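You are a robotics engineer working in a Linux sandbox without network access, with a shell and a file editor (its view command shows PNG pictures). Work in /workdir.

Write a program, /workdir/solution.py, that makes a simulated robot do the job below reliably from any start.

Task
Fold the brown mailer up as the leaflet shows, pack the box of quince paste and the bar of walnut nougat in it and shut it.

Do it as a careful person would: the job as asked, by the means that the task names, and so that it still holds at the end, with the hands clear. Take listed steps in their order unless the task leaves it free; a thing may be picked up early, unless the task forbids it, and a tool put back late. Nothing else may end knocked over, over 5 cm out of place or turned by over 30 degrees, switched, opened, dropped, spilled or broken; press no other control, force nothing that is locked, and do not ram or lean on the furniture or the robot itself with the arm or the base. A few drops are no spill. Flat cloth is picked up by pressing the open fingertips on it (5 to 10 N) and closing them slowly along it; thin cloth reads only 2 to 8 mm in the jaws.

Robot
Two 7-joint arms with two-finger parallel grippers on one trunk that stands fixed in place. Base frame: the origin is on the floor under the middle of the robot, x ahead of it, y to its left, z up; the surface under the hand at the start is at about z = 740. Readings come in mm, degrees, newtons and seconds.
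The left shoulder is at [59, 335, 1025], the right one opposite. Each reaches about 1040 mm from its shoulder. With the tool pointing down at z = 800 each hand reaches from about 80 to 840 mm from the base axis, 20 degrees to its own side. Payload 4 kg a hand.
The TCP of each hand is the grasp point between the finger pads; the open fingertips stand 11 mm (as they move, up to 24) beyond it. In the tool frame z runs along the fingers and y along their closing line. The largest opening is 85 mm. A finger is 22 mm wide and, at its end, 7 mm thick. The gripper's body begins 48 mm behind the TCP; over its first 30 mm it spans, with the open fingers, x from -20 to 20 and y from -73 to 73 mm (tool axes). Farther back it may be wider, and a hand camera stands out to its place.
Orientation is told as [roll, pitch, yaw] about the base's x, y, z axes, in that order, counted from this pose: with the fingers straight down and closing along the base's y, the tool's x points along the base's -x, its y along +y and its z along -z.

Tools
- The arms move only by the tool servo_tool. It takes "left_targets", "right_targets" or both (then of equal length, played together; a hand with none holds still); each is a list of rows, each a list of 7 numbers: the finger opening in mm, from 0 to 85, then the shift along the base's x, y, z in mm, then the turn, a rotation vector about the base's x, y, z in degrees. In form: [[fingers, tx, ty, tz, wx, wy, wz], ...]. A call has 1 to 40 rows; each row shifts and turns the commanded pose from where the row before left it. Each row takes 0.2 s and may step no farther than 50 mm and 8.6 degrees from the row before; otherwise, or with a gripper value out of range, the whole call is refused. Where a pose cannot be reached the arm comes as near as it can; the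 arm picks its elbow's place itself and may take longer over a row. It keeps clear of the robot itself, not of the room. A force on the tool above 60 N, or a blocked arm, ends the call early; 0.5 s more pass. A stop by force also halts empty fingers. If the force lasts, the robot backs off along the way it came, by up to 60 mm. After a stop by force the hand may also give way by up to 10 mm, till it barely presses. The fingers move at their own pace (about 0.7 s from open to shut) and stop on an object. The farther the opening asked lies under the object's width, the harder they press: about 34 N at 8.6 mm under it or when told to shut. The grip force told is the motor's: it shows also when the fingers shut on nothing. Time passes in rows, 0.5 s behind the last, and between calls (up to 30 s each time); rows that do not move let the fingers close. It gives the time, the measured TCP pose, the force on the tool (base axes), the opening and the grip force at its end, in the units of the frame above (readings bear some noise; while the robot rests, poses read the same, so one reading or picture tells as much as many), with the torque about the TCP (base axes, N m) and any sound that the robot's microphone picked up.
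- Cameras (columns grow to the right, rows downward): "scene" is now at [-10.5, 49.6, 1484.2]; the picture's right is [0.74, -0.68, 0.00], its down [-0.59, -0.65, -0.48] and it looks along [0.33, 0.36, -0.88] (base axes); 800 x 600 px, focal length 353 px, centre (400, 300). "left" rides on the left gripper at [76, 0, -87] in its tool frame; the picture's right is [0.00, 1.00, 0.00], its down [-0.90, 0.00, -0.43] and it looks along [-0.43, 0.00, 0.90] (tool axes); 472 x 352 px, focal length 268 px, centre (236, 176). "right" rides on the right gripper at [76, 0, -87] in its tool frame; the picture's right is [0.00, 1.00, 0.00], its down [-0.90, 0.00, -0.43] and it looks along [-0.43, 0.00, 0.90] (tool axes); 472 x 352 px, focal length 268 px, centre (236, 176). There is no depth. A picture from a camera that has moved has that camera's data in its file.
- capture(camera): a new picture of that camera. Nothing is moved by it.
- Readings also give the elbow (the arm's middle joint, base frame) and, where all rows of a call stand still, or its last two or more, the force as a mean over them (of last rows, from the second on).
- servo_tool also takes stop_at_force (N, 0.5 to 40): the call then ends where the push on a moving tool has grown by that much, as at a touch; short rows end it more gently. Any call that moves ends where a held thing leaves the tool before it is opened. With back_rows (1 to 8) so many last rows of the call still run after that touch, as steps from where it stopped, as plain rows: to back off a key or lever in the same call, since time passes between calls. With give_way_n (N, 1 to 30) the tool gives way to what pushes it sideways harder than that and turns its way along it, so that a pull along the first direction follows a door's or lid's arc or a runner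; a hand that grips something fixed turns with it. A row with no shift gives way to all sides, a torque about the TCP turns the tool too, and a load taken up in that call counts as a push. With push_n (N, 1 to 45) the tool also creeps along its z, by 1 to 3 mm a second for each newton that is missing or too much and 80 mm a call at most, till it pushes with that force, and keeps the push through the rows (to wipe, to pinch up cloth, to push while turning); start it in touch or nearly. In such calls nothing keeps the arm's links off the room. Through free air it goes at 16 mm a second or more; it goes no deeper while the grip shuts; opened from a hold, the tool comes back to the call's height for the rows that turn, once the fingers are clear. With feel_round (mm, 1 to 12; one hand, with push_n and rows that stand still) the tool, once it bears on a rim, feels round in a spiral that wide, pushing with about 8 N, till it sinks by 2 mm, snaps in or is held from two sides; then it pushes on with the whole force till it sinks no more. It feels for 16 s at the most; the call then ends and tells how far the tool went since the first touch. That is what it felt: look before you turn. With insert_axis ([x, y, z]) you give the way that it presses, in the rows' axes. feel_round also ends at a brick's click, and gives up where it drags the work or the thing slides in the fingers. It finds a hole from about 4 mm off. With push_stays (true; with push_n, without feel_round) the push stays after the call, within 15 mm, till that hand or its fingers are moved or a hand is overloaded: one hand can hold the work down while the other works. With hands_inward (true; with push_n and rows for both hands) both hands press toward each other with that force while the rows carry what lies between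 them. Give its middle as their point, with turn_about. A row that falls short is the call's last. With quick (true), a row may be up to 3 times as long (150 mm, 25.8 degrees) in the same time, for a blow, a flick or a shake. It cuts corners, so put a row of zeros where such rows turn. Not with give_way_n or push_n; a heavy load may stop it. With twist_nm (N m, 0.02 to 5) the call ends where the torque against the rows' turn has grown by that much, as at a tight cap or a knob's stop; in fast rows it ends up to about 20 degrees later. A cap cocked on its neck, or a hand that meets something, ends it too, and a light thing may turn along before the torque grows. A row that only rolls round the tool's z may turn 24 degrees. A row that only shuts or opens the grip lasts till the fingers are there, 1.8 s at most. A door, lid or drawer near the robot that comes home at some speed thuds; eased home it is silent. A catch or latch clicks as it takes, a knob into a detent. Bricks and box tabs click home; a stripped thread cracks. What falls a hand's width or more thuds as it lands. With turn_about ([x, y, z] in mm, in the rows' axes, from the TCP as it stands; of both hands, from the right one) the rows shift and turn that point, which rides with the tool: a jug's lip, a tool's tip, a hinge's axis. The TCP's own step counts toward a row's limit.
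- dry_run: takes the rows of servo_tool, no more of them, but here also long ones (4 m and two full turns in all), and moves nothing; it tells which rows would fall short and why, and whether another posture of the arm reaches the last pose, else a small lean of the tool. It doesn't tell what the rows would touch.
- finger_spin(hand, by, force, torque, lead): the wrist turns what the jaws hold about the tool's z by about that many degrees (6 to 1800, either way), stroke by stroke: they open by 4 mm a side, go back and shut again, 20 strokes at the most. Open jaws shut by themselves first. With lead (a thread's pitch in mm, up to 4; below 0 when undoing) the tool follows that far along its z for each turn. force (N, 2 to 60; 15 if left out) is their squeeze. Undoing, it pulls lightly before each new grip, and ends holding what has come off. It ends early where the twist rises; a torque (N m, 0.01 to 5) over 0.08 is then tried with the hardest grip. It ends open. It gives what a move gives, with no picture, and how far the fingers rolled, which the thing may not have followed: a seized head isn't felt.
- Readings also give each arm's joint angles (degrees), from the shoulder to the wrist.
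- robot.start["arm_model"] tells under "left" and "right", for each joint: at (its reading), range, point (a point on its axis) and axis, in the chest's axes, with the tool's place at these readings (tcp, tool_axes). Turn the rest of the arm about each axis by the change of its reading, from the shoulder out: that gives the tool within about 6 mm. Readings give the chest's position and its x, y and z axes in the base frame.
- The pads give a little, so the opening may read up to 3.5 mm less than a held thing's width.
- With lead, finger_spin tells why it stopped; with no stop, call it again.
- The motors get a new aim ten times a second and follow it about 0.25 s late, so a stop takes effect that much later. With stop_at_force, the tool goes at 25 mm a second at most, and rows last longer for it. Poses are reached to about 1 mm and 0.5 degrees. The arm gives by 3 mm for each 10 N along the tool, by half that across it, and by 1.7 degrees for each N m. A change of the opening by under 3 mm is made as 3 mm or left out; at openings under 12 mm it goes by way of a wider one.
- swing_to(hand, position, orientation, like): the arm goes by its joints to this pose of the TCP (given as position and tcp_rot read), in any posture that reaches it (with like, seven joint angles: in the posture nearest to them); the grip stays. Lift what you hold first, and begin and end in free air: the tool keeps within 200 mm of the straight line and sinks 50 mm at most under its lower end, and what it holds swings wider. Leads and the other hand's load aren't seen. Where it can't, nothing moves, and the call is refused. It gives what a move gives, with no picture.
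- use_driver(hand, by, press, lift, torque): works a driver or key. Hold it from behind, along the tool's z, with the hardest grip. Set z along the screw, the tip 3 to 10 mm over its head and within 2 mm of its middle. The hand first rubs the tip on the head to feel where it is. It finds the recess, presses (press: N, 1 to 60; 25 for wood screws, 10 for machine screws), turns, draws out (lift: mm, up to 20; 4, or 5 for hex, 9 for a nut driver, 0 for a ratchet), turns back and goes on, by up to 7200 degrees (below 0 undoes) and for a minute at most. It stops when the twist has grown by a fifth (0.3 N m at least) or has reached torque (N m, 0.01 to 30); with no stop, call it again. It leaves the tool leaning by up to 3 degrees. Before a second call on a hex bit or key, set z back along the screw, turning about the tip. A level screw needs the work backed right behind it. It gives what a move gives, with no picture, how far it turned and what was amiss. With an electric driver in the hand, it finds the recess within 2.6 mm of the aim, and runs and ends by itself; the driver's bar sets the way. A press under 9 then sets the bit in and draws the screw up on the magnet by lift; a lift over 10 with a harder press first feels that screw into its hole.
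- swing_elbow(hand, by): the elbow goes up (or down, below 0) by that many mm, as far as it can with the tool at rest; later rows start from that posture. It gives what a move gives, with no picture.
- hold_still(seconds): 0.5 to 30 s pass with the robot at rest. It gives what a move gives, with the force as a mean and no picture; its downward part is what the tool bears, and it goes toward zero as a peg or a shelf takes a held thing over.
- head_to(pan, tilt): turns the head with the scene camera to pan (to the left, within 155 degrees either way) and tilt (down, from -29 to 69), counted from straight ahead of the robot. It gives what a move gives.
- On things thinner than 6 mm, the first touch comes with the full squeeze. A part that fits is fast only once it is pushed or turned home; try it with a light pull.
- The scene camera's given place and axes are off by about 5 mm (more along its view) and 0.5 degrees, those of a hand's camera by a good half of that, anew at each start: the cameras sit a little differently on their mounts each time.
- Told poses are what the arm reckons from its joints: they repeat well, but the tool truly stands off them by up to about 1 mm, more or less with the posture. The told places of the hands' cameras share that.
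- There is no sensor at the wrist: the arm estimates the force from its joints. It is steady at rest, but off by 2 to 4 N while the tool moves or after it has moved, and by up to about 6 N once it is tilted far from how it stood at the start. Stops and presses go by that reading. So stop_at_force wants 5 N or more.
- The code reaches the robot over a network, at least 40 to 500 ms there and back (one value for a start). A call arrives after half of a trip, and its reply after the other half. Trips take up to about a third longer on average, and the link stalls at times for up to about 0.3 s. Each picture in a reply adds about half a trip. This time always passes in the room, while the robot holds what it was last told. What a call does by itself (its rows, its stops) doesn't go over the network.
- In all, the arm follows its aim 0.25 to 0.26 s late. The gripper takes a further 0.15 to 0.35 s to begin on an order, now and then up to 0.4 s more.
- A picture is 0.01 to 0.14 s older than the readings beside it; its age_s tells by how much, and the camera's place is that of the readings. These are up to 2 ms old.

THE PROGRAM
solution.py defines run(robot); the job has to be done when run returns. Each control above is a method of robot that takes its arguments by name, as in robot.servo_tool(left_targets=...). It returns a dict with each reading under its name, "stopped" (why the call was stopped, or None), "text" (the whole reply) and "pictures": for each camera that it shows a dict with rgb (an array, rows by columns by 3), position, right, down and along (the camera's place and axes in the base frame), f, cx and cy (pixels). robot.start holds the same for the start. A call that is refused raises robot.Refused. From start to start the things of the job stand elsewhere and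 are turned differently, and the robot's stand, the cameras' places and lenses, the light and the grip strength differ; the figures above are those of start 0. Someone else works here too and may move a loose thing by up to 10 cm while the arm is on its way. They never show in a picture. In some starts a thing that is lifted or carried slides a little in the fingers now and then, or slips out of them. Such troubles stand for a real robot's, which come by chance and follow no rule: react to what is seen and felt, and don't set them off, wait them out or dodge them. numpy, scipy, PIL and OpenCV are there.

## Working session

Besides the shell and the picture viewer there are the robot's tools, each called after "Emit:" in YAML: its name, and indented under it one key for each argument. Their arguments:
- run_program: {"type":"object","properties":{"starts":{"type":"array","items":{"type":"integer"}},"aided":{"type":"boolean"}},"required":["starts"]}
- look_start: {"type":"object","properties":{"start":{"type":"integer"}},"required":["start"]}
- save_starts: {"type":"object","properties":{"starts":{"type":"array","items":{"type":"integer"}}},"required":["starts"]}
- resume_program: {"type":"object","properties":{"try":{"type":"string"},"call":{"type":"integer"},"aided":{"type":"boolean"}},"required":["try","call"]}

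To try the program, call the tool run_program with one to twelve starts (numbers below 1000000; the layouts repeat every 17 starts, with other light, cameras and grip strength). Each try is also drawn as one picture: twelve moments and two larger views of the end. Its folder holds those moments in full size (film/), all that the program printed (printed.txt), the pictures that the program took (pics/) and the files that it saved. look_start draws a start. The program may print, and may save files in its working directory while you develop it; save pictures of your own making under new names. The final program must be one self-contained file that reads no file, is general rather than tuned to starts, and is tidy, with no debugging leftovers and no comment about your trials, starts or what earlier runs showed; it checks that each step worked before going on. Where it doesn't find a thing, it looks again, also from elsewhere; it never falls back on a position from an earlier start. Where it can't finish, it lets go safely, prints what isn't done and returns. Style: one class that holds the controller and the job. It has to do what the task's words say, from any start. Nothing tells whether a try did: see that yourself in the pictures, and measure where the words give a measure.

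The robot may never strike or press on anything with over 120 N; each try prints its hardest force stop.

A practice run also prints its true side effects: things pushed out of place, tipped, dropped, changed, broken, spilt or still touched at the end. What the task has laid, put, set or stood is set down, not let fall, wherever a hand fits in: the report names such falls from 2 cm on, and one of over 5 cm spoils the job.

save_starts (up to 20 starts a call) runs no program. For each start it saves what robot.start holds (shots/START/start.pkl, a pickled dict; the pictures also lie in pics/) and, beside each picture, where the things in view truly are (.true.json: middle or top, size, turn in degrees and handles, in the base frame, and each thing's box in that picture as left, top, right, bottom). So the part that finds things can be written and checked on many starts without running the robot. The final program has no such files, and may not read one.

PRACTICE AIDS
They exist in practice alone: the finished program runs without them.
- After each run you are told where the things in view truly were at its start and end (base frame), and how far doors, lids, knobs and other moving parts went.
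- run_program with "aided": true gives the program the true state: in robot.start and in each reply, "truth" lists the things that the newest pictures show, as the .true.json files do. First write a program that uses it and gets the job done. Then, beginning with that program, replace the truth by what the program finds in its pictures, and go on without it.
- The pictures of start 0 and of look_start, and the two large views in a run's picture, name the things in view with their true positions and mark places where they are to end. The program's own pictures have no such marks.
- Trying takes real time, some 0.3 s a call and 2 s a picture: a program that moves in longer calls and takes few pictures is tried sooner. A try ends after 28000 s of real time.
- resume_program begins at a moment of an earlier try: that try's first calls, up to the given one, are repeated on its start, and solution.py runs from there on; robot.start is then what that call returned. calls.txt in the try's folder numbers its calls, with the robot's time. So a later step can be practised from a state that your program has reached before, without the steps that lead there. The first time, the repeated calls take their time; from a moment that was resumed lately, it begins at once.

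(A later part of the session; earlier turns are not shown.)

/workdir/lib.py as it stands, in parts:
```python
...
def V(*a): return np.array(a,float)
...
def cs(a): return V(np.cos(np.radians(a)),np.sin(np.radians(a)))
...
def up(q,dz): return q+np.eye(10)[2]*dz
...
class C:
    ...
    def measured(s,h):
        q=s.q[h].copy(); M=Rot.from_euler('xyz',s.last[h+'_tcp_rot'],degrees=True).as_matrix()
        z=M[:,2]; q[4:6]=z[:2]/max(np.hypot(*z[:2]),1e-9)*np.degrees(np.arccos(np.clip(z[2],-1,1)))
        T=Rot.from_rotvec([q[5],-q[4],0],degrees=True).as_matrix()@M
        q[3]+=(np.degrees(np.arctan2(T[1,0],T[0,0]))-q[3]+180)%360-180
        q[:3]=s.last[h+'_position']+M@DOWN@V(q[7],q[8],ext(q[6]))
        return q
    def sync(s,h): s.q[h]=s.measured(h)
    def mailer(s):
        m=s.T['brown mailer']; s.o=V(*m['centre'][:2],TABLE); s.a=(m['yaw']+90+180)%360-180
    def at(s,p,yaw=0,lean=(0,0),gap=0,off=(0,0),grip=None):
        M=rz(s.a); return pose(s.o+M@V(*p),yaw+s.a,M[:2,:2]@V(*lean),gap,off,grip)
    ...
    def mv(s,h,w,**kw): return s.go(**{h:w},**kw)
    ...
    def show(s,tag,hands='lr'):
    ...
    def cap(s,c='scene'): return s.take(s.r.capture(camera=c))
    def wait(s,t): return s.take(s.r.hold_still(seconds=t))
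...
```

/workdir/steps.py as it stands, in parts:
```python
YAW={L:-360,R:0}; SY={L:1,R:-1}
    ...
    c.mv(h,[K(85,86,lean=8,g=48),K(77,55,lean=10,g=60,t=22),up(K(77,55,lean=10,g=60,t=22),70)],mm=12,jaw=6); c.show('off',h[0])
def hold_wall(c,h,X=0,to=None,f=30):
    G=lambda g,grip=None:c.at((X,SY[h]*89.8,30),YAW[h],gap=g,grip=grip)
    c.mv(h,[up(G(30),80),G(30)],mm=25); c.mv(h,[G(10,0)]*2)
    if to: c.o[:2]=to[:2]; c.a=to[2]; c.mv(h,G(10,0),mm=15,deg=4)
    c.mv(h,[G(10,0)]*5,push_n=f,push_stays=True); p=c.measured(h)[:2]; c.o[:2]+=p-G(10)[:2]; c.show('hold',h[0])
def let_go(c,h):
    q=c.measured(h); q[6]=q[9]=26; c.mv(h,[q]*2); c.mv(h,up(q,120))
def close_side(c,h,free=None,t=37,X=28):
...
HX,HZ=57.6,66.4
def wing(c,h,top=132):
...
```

```bash
cd /workdir && python3 - <<'E'
s=open('steps.py').read()
s=s.replace("def hold_wall(c,h,X=0,to=None,f=30):\n    G=lambda g,grip=None:c.at((X,SY[h]*89.8,30),YAW[h],gap=g,grip=grip)","def hold_wall(c,h,X=0,to=None,f=30,t=0):\n    G=lambda g,grip=None:c.at((X,SY[h]*89.8,30),YAW[h],(-t,0),gap=g,grip=grip)")
s=s.replace("    q=c.measured(h); q[6]=q[9]=26; c.mv(h,[q]*2); c.mv(h,up(q,120))","    c.sync(h); c.mv(h,up(c.q[h],10)); q=c.q[h].copy(); q[6]=q[9]=26; c.mv(h,[q]*2); c.sync(h); c.mv(h,up(c.q[h],120)); c.sync(h)")
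s+='''def dirx(a): return V(-cs(a)[1],cs(a)[0])
def lidpt(lam,u,T=0,r=0,out=0):
    return V(HX,HZ)+u*dirx(lam)+r*dirx(lam+T)+out*dirx(lam+T-90)
def tuck(c,h=R,Y=-35,yaw=-270,top=140):
    def G(lam,T,g=3,grip=0,tilt=None,r=25,dx=0,dz=0):
        x,z=lidpt(lam,109.7,T,r,1.5)
        return c.at((x+dx,Y,z+dz),yaw,(-(lam+T if tilt is None else tilt),0),g,(0,g/2),grip)
    c.mv(h,[G(0,0,70,70,dx=50,dz=75),G(0,0,70,70,dx=50)],mm=25); c.show('around',h[0])
    c.mv(h,[G(0,0,8,8),G(0,0),G(0,0)],mm=5,jaw=10); c.show('grip',h[0])
    c.mv(h,[G(-T/7,T) for T in range(10,71,10)],mm=12,deg=6); c.show('T70',h[0])
    c.mv(h,[G(-10,T,g,g,60) for T,g in((80,20),(95,34),(110,44))],mm=6,jaw=6); c.show('T110',h[0])
    c.mv(h,[G(-10,T,48,48,65) for T in(125,top)],mm=6,jaw=6); c.show('top',h[0])
    c.mv(h,[G(-10,T,48,48,60) for T in(120,100,80)]+[G(-10,80,60,60,60,dx=-60,dz=40)],mm=12); c.show('off',h[0])
def shut(c,h,Y=0,yaw=-90):
    sg=-1 if yaw==-90 else 1
    def A(lam,u,tilt,g,up=0):
        x,z=lidpt(lam,u,out=1.5+up)
        return c.at((x,Y,z),yaw,(-tilt,0),g,(0,sg*g/2))
    def Vs(lam,T,a=28,b=36):
        d=lidpt(lam,109.7,T,b,1.5)-lidpt(lam,109.7-a,out=1.5)
        return A(lam,109.7-a,np.degrees(np.arctan2(-d[1],-d[0])),min(85,np.hypot(*d)))
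    q=A(-18,96,-12,85); c.mv(h,[up(q,90),q],mm=25); c.show('behind',h[0])
    for lam,u in((0,94),(15,91),(25,88),(35,85),(45,82)):
        c.mv(h,A(lam,u,-12,85),mm=6); c.show(f'lam{lam}',h[0])
    c.cap()
    for lam,T in((48,55),(48,75),(48,95),(50,112),(58,112),(64,110),(70,105)):
        c.mv(h,Vs(lam,T),mm=4,jaw=4,deg=4); c.show(f'V{lam},{T}',h[0])
    c.mv(h,A(72,82,15,70),mm=4,jaw=8,deg=4); c.show('opened',h[0])
    for lam in(80,88,92,96):
        c.mv(h,A(lam,82,0,70),mm=4); c.show(f'lam{lam}',h[0])
    c.mv(h,up(c.q[h],120),mm=10); c.show('off',h[0])
'''
open('steps.py','w').write(s)
E
cat > ex/i4.py <<'E'
def job(robot):
    c=C(robot); c.mailer(); c.mute=('rfe','rbe','lfe','lbe','rO','rI','rT','lO','lI','lT','B','F'); c.feet=False
    c.mv(L,c.at((-38,130,200),-300)); let_go(c,R); c.mv(R,c.at((20,-150,240),-90))
    hold_wall(c,L,X=-36,t=12); c.cap()
    wing(c,R); print('calls',c.n-1)
    tuck(c); c.cap(); c.mv(R,c.at((-60,-250,250),-180)); let_go(c,L); c.mv(L,c.at((-60,200,280),-270)); c.mv(L,c.at((0,100,280),-90)); c.cap(); c.mailer(); print('calls',c.n-1)
    shut(c,L); c.wait(3); c.cap(); c.cap(L); c.show('end','lrj')
E
./mk i4
```

```text
(no output)
```

Emit:
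resume_program:
  try: "060_start0"
  call: 226
  aided: true

```text
start 0: the program ran to its end; ended at 543 s after 18 calls; force stops 0; side effects: gift tray was pushed out of place; gift left side is still touched; gift left inner is still touched; gift front is still touched; picture: runs/062_start0/film.png
truly, at the start (base frame, mm): brown mailer middle [446.0, 617.0, 741.0], turned -103.0 degrees; box of quince paste middle [530.0, 228.0, 753.0], turned 169.0 degrees; brown mailer inside top [450.0, 616.0, 743.0], turned -103.0 degrees; bar of walnut nougat middle [407.0, 239.0, 753.0], turned 180.0 degrees; brown mailer back wall middle [533.0, 596.0, 741.0], turned to -0.0 degrees (shut 90.0, open 0.0); brown mailer right back ear middle [505.0, 485.0, 741.0], turned to 0.0 degrees (shut 90.0, open 0.0); brown mailer right outer wall middle [417.0, 494.0, 741.0], turned to -0.0 degrees (shut 90.0, open 0.0); brown mailer lid middle [618.0, 577.0, 741.0], turned to -0.0 degrees (shut 90.0, open 0.0); brown mailer right wall top middle [409.0, 459.0, 741.0], turned to 0.0 degrees (shut 90.0, open 0.0); brown mailer right lid wing middle [594.0, 473.0, 741.0], turned to 0.0 degrees (shut 90.0, open 0.0); brown mailer front wall middle [360.0, 637.0, 741.0], turned to 0.0 degrees (shut 90.0, open 0.0); brown mailer left back ear middle [558.0, 709.0, 741.0], turned to 0.0 degrees (shut 90.0, open 0.0); brown mailer right front ear middle [335.0, 525.0, 741.0], turned to -0.0 degrees (shut 90.0, open 0.0); brown mailer right inner wall middle [401.0, 425.0, 741.0], turned to 0.0 degrees (shut 90.0, open 0.0); brown mailer left outer wall middle [475.0, 739.0, 741.0], turned to -0.0 degrees (shut 90.0, open 0.0); brown mailer left lid wing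 middle [642.0, 680.0, 741.0], turned to 0.0 degrees (shut 90.0, open 0.0)
truly, at the end (base frame, mm): brown mailer middle [503.0, 244.0, 742.0], turned -89.0 degrees; box of quince paste middle [780.0, 204.0, 753.0], turned -96.0 degrees; brown mailer inside top [507.0, 244.0, 743.0], turned -89.0 degrees; bar of walnut nougat middle [780.0, 80.0, 753.0], turned -85.0 degrees; brown mailer left wall top middle [502.0, 333.0, 806.0], turned to 91.9 degrees (shut 90.0, open 0.0); brown mailer left inner wall middle [502.0, 330.0, 774.0], turned to 88.6 degrees (shut 90.0, open 0.0); brown mailer left outer wall middle [502.0, 337.0, 774.0], turned to 90.2 degrees (shut 90.0, open 0.0); brown mailer front wall middle [446.0, 243.0, 774.0], turned to 89.3 degrees (shut 90.0, open 0.0); brown mailer tuck flap middle [584.0, 245.0, 943.0], turned to -1.4 degrees (shut 90.0, open 0.0); brown mailer left lid wing middle [546.0, 336.0, 865.0], turned to 66.7 degrees (shut 90.0, open 0.0); brown mailer back wall middle [559.0, 244.0, 774.0], turned to 90.4 degrees (shut 90.0, open 0.0); brown mailer lid middle [568.0, 244.0, 861.0], turned to -10.7 degrees (shut 90.0, open 0.0); brown mailer right lid wing middle [548.0, 153.0, 865.0], turned to 66.8 degrees (shut 90.0, open 0.0); brown mailer right inner wall middle [504.0, 157.0, 775.0], turned to 89.7 degrees (shut 90.0, open 0.0); brown mailer right wall top middle [504.0, 154.0, 807.0], turned to 89.7 degrees (shut 90.0, open 0.0); brown mailer right outer wall middle [504.0, 150.0, 774.0], turned to 89.6 degrees (shut 90.0, open 0.0)
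truly, parts that move: brown mailer back wall turns from 90 (shut) to 0 (open) degrees: -0 at the start, -0 to 91.2 on the way, 90.4 at the end; brown mailer right back ear turns from 90 (shut) to 0 (open) degrees: 0 at the start, 0 to 0 on the way, 0 at the end; brown mailer right outer wall turns from 90 (shut) to 0 (open) degrees: -0 at the start, -0 to 89.6 on the way, 89.6 at the end; brown mailer lid turns from 90 (shut) to 0 (open) degrees: -0 at the start, -11.5 to -0 on the way, -10.7 at the end; brown mailer right wall top turns from 90 (shut) to 0 (open) degrees: 0 at the start, 0 to 92.4 on the way, 89.7 at the end; brown mailer right lid wing turns from 90 (shut) to 0 (open) degrees: 0 at the start, -0.7 to 130.9 on the way, 66.8 at the end; brown mailer front wall turns from 90 (shut) to 0 (open) degrees: 0 at the start, 0 to 89.4 on the way, 89.3 at the end; brown mailer left back ear turns from 90 (shut) to 0 (open) degrees: 0 at the start, 0 to 0 on the way, 0 at the end
[8] hold | l(-36.0,89.8,30.9) F(-7.2,1.7,27.8) g9.5/34.1 | m[-1, 0, 2] y1 t0 lW=67 L=-12
[10] around | r(75.1,-114.5,131.3) F(-2.0,-0.9,0.2) g70.0/0.0 | m[0, 0, 2] y1 t0 lW=67 L=-12
[11] grip | r(56.8,-114.2,131.4) F(-0.6,-1.7,0.4) g2.7/28.8 | m[0, 0, 2] y1 t0 lW=67
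[12] W30 | r(40.8,-109.6,132.5) F(-1.0,-0.7,-0.3) g3.1/28.6 | m[0, 0, 2] y1 t0 lW=67 rW=30
[13] W60 | r(28.5,-97.5,132.6) F(-1.2,0.1,-1.6) g3.1/28.5 | m[1, 0, 2] y0 t0 lW=67 rW=60
[14] W90 | r(23.8,-81.1,132.6) F(-0.2,-1.3,-0.2) g2.7/29.4 | m[1, 0, 2] y0 t0 lW=67 rW=90
[15] W132 | r(32.4,-61.1,132.8) F(2.8,-0.2,0.9) g3.7/28.9 | m[0, -1, 2] y-1 t0 lW=67 L=-4 rW=131
[16] back | r(25.8,-91.8,131.8) F(2.3,-1.9,-1.0) g2.7/28.3 | m[2, 0, 2] y1 t0 lW=67 rW=72
[17] off | r(32.9,-92.0,252.5) F(0.6,0.1,-2.2) g40.1/0.1 | m[3, 0, 2] y1 t0 lW=67 L=-11 rW=67
calls 17
!! None ['ow 7 (row 7: joint 4 at its end (1 is at the shoulder); short by 12.0 mm and 8.0 degrees)']
[18] abort | l(-32.1,89.4,28.5) F(-2.9,3.4,30.1) g9.5/33.5 | r(54.6,-86.1,263.1) F(-2.1,-0.8,-1.3) g70.0/0.0 | m[3, 0, 2] y1 t0 lW=67 L=-11 rW=67 J[-26, 37, -36, 126, 67, 23, 116]sw22[49, 64, 42, 3, -36, 104, -73]sw-16
```

```bash
cd /workdir && ./last | head -20
```

```text
[8] hold | l(-36.0,89.8,30.9) F(-7.2,1.7,27.8) g9.5/34.1 | m[-1, 0, 2] y1 t0 lW=67 L=-12
[10] around | r(75.1,-114.5,131.3) F(-2.0,-0.9,0.2) g70.0/0.0 | m[0, 0, 2] y1 t0 lW=67 L=-12
[11] grip | r(56.8,-114.2,131.4) F(-0.6,-1.7,0.4) g2.7/28.8 | m[0, 0, 2] y1 t0 lW=67
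[12] W30 | r(40.8,-109.6,132.5) F(-1.0,-0.7,-0.3) g3.1/28.6 | m[0, 0, 2] y1 t0 lW=67 rW=30
[13] W60 | r(28.5,-97.5,132.6) F(-1.2,0.1,-1.6) g3.1/28.5 | m[1, 0, 2] y0 t0 lW=67 rW=60
[14] W90 | r(23.8,-81.1,132.6) F(-0.2,-1.3,-0.2) g2.7/29.4 | m[1, 0, 2] y0 t0 lW=67 rW=90
[15] W132 | r(32.4,-61.1,132.8) F(2.8,-0.2,0.9) g3.7/28.9 | m[0, -1, 2] y-1 t0 lW=67 L=-4 rW=131
[16] back | r(25.8,-91.8,131.8) F(2.3,-1.9,-1.0) g2.7/28.3 | m[2, 0, 2] y1 t0 lW=67 rW=72
[17] off | r(32.9,-92.0,252.5) F(0.6,0.1,-2.2) g40.1/0.1 | m[3, 0, 2] y1 t0 lW=67 L=-11 rW=67
calls 17
!! None ['ow 7 (row 7: joint 4 at its end (1 is at the shoulder); short by 12.0 mm and 8.0 degrees)']
[18] abort | l(-32.1,89.4,28.5) F(-2.9,3.4,30.1) g9.5/33.5 | r(54.6,-86.1,263.1) F(-2.1,-0.8,-1.3) g70.0/0.0 | m[3, 0, 2] y1 t0 lW=67 L=-11 rW=67 J[-26, 37, -36, 126, 67, 23, 116]sw22[49, 64, 42, 3, -36, 104, -73]sw-16
```

```bash
cd /workdir && ls && cat lib.py
```

```text
ex
film.py
geo.py
last
lib.py
maps.py
mk
mont.py
pics
runs
shots
solution.py
start0
steps.py
util.py
import numpy as np, pickle
from scipy.spatial.transform import Rotation as Rot
DOWN=np.diag([-1.,1,-1]); TABLE=740.
L,R='left','right'
def V(*a): return np.array(a,float)
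def rz(a): return Rot.from_euler('z',a,degrees=True).as_matrix()
def cs(a): return V(np.cos(np.radians(a)),np.sin(np.radians(a)))
def ext(g): return np.sqrt(57**2-(g/2-5.5)**2)-32.6
def pose(p,yaw=0,lean=(0,0),gap=0,off=(0,0),grip=None):
    return V(*p,yaw,*lean,gap,*off,gap if grip is None else grip)
def tcp(q):
    M=Rot.from_rotvec([-q[5],q[4],0],degrees=True).as_matrix()@rz(q[3])@DOWN
    return q[:3]-M@V(q[7],q[8],ext(q[6])),M
def up(q,dz): return q+np.eye(10)[2]*dz
SHORT={'back wall':'B','front wall':'F','right back ear':'rbe','left back ear':'lbe','right front ear':'rfe','left front ear':'lfe','right outer wall':'rO','left outer wall':'lO','right wall top':'rT','left wall top':'lT','right inner wall':'rI','left inner wall':'lI','lid':'L','right lid wing':'rW','left lid wing':'lW','tuck flap':'T'}
MODEL={'left': {'at': [-5.56, 28.61, 38.08, 77.66, -17.41, 79.49, -136.54], 'range': [[-175.0, 175.0], [-126.0, 126.0], [-175.0, 175.0], [2.0, 145.0], [-175.0, 175.0], [-117.0, 117.0], [-175.0, 175.0]], 'point': [[60.0, 330.0, -128.4], [59.5, 335.4, 0.0], [159.1, 351.4, 184.7], [263.3, 356.5, 367.5], [416.4, 492.5, 328.0], [492.3, 563.9, 308.8], [492.5, 564.1, 141.4]], 'axis': [[0.0, 0.0, -1.0], [-0.0968, 0.9953, 0.0], [0.4766, 0.0464, 0.8779], [-0.615, 0.7311, 0.2953], [0.7155, 0.6749, -0.1807], [-0.686, 0.7276, 0.001], [0.0005, 0.0019, -1.0]], 'slides': [False, False, False, False, False, False, False], 'tcp': [492.6, 564.4, -0.7], 'tool_axes': [[-1.0, 0.0025, -0.0005], [0.0025, 1.0, 0.0019], [0.0005, 0.0019, -1.0]]}, 'right': {'at': [52.34, 25.75, 2.61, 70.68, -1.23, 83.57, 130.13], 'range': [[-175.0, 175.0], [-126.0, 126.0], [-175.0, 175.0], [2.0, 145.0], [-175.0, 175.0], [-117.0, 117.0], [-175.0, 175.0]], 'point': [[60.0, -330.0, -128.4], [64.3, -333.3, 0.0], [125.2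, -264.8, 189.5], [176.1, -188.4, 378.8], [304.8, -25.9, 355.5], [372.5, 54.6, 343.6], [372.2, 55.0, 176.2]], 'axis': [[0.0, 0.0, 1.0], [-0.7916, 0.611, 0.0], [-0.2655, -0.3439, -0.9007], [-0.7657, 0.6429, -0.0198], [-0.6407, -0.7596, 0.1116], [-0.7643, 0.6449, 0.0016], [0.0009, -0.0013, 1.0]], 'slides': [False, False, False, False, False, False, False], 'tcp': [372.1, 55.2, 34.1], 'tool_axes': [[-1.0, 0.0005, 0.0009], [0.0005, 1.0, 0.0013], [-0.0009, 0.0013, -1.0]]}}
class Abort(Exception): pass
class C:
    strict=True; mute=(); feet=True; heard=''
    def __init__(s,robot):
        s.r=robot; s.last=robot.start; s.T={}; s.n=0; s.seen=[]; s.o=V(0,0,TABLE); s.a=0
        s.q={}
        for h in(L,R):
            g=s.last[h+'_finger_gap']; g=0 if g<1.5 else min(85,g)
            e=V(*s.last[h+'_position'])-s.last[h+'_elbow']; j=s.last[h+'_joint angles'][6]
            s.q[h]=pose((0,0,0),np.degrees(np.arctan2(e[1],e[0]))-180+(-j if h==L else j),gap=g); s.sync(h)
        s.take(robot.start)
    def take(s,r):
        if 'left_position' in r: s.last=r
        s.seen=[]
        for t in r.get('truth',[]) or []: s.T[t['name']]=t; s.seen.append(t['name'])
        s.n+=1; s.heard+=' '.join(l for l in r['text'].split('\n') if l.startswith('heard'))
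        return r
    def measured(s,h):
        q=s.q[h].copy(); M=Rot.from_euler('xyz',s.last[h+'_tcp_rot'],degrees=True).as_matrix()
        z=M[:,2]; q[4:6]=z[:2]/max(np.hypot(*z[:2]),1e-9)*np.degrees(np.arccos(np.clip(z[2],-1,1)))
        T=Rot.from_rotvec([q[5],-q[4],0],degrees=True).as_matrix()@M
        q[3]+=(np.degrees(np.arctan2(T[1,0],T[0,0]))-q[3]+180)%360-180
        q[:3]=s.last[h+'_position']+M@DOWN@V(q[7],q[8],ext(q[6]))
        return q
    def sync(s,h): s.q[h]=s.measured(h)
    def mailer(s):
        m=s.T['brown mailer']; s.o=V(*m['centre'][:2],TABLE); s.a=(m['yaw']+90+180)%360-180
    def at(s,p,yaw=0,lean=(0,0),gap=0,off=(0,0),grip=None):
        M=rz(s.a); return pose(s.o+M@V(*p),yaw+s.a,M[:2,:2]@V(*lean),gap,off,grip)
    def plan(s,ways,mm,deg,jaw):
        rows={h:[] for h in ways}; cur={h:s.q[h] for h in ways}
        for i in range(max(len(w) for w in ways.values())):
            to={h:w[min(i,len(w)-1)] for h,w in ways.items()}; n=1
            for h in ways:
                P=[tcp(cur[h]+(to[h]-cur[h])*t) for t in np.linspace(0,1,5)]
                for (p0,M0),(p1,M1) in zip(P,P[1:]):
                    n=max(n,4*np.linalg.norm(p1-p0)/mm,4*np.degrees(Rot.from_matrix(M1@M0.T).magnitude())/deg)
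                if jaw: n=max(n,abs(to[h][9]-cur[h][9])/jaw)
            n=int(np.ceil(n-1e-6))
            for h in ways:
                Q=[cur[h]+(to[h]-cur[h])*k/n for k in range(n+1)]
                for q0,q1 in zip(Q,Q[1:]):
                    (p0,M0),(p1,M1)=tcp(q0),tcp(q1)
                    rows[h].append([float(x) for x in (np.clip(q1[9] if jaw else to[h][9],0,85),*(p1-p0),*Rot.from_matrix(M1@M0.T).as_rotvec(degrees=True))])
            cur=to
        return rows,cur
    def go(s,mm=42,deg=8,jaw=0,again=2,**kw):
        ways={h:kw.pop(h) for h in(L,R) if h in kw}
        ways={h:(w if isinstance(w,list) else [w]) for h,w in ways.items()}
        rows,end=s.plan(ways,mm,deg,jaw)
        for i in range(0,len(next(iter(rows.values()))),40):
            r=s.take(s.r.servo_tool(**{h+'_targets':v[i:i+40] for h,v in rows.items()},**kw))
            if r['stopped'] or 'out of reach' in r['text']: break
        s.q.update(end)
        for h in(L,R):
            if r['stopped'] or (h in ways and 'push_n' in kw) or h+' hand out of reach' in r['text']: s.sync(h)
        if r['stopped'] and 'left the tool' in r['stopped'] and again:
            print('(left the tool)'); return s.go(mm,deg,jaw,again-1,**ways,**kw)
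        if 'out of reach' in r['text'] or (r['stopped'] and 'stop_at_force' not in kw): print('!!',r['stopped'],[l[60:250] for l in r['text'].split('\n') if 'reach' in l])
        if 'out of reach' in r['text'] and s.strict: s.show('abort','lrj'); raise Abort()
        return r
    def mv(s,h,w,**kw): return s.go(**{h:w},**kw)
    def touch(s,h,q,above=8,below=8,f=5):
        s.mv(h,up(q,above),mm=25); r=s.mv(h,up(q,-below),mm=2,stop_at_force=f)
        return s.q[h][2]-q[2]
    def pin(s,h,q,f=30):
        s.mv(h,[up(q,90),up(q,15)]); s.mv(h,up(q,2),mm=7)
        s.mv(h,[s.q[h]]*5,push_n=f,push_stays=True)
    def unpin(s,h,dz=110):
        s.mv(h,up(s.q[h],dz)); s.sync(h)
    def fk(s,h,j):
        m=MODEL[h]; M=np.eye(3); t=np.zeros(3); pts=[]
        for a0,a,p,ax in zip(m['at'],j,np.array(m['point']),np.array(m['axis'])):
            pts.append(M@p+t); Q=Rot.from_rotvec(ax*(a-a0),degrees=True).as_matrix()
            t=t+M@(p-Q@p); M=M@Q
        B=np.array(s.last['chest axes']).T; o=V(*s.last['chest position'])
        return np.array(pts+[M@m['tcp']+t])@B.T+o,B@M@np.array(m['tool_axes']).T
    def swivel(s,h,j=None):
        P,_=s.fk(h,s.last[h+'_joint angles'] if j is None else j)
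        w=P[5]-P[1]; out=np.cross((0,0,1),w); out/=np.linalg.norm(out); top=np.cross(w,out)/np.linalg.norm(w)
        e=P[3]-P[1]; return np.degrees(np.arctan2(e@out,e@top))*(1 if h==L else -1)
    def posture(s,h,q,sw):
        from scipy.optimize import least_squares
        p,M=tcp(q); j0=V(*s.last[h+'_joint angles'])
        def f(j):
            P,N=s.fk(h,j); return np.r_[P[7]-p,5*Rot.from_matrix(N@M.T).as_rotvec(degrees=True),(s.swivel(h,j)-sw)*.5,(j-j0)*.003]
        rg=np.array(MODEL[h]['range']).T
        return least_squares(f,np.clip(j0,rg[0]+4,rg[1]-4),bounds=(rg[0]+3,rg[1]-3)).x
    def swing(s,h,q,sw):
        j=s.posture(h,q,sw); p,M=tcp(q)
        r=s.take(s.r.swing_to(hand=h,position=p.tolist(),orientation=Rot.from_matrix(M@DOWN).as_euler('xyz',degrees=True).tolist(),like=j.tolist()))
        s.q[h]=q.copy(); return r
    def elbow(s,h,sw,tol=10):
        now=s.swivel(h)
        if abs(now-sw)<tol: return
        if now<8: return s.swing(h,s.q[h],sw)
        dz=s.fk(h,s.posture(h,s.q[h],sw))[0][3][2]-s.last[h+'_elbow'][2]
        s.take(s.r.swing_elbow(hand=h,by=float(dz)))
    def ang(s):
        return ' '.join(f"{SHORT[n[13:]]}={s.T[n]['now']:.0f}" for n in sorted(s.seen) if n[13:] in SHORT and abs(s.T[n]['now'])>2.4 and SHORT[n[13:]] not in s.mute)
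    def show(s,tag,hands='lr'):
        r=s.last; t=f"[{s.n-1}] {tag}"; M=rz(s.a)
        f=lambda v:'('+','.join(f'{x:.1f}' for x in v)+')'
        for h in(L,R):
            if h[0] in hands:
                q=s.measured(h); t+=f" | {h[0]}{f(M.T@(q[:3]-s.o))} F{f(M.T@r[h+'_force'])} g{r[h+'_finger_gap']}/{r[h+'_gripper_force']}"
        m=s.T['brown mailer']
        t+=f" | m{np.round(M.T@(np.array(m['centre'])-s.o)).astype(int).tolist()} y{(m['yaw']+90-s.a+180)%360-180:.0f} t{m['tilt']:.0f} {s.ang()}"
        for w in('right','left')*s.feet:
            k=[f'brown mailer {w} {p}' for p in('outer wall','wall top','inner wall')]
            if all(n in s.seen for n in k) and s.T[k[2]]['now']>60 and s.T[k[0]]['now']>80:
                t+=' foot'+f(chain((65.1,6.9,66.2),[s.T[n]['now'] for n in k])*(-1,1)+(0,1.5))
        if 'j' in hands: t+=' J'+''.join(str(np.round(r[h+'_joint angles']).astype(int).tolist())+f'sw{s.swivel(h):.0f}' for h in(L,R) if h[0] in hands)
        if r['stopped']: t+=' STOP'
        for l in r['text'].split('\n'):
            if 'sound' in l or 'click' in l: t+=' !! '+l[:120]
        print(t)
    def cap(s,c='scene'): return s.take(s.r.capture(camera=c))
    def wait(s,t): return s.take(s.r.hold_still(seconds=t))
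def chain(lengths,angles):
    return sum(l*cs(a) for l,a in zip(lengths,np.cumsum(angles)))
def edge(c,h,hinge,d,yaw,sx):
    """pose maker for a closed hand whose side face pushes toward the hinge"""
    u=cs(d)
    def P(x,z,lean=0,side=0):
        return c.at((*(V(*hinge)+u*x),z),yaw,u*lean+cs(d+90)*side,0,(sx*11,0))
    return P
def seat(c,h,P,r,d,push=11):
    u=cs(d+c.a)
    c.mv(h,[P(r+8,100),P(r+8,10)])
    c.mv(h,P(r+8,-2.5),mm=4); z0=c.measured(h)[2]-TABLE
    x=r-push
    for k in range(3):
        c.mv(h,P(x,z0-2),mm=3); lag=(c.measured(h)-c.q[h])[:2]@u
        if lag>push-2.5: break
        x-=push-lag
    c.show(f'seat z0={z0:.1f} edge={x+lag:.1f} lag={lag:.1f}',h[0])
    return z0,x+lag
def run(robot):
    try: job(robot)
    except Abort: pass
```

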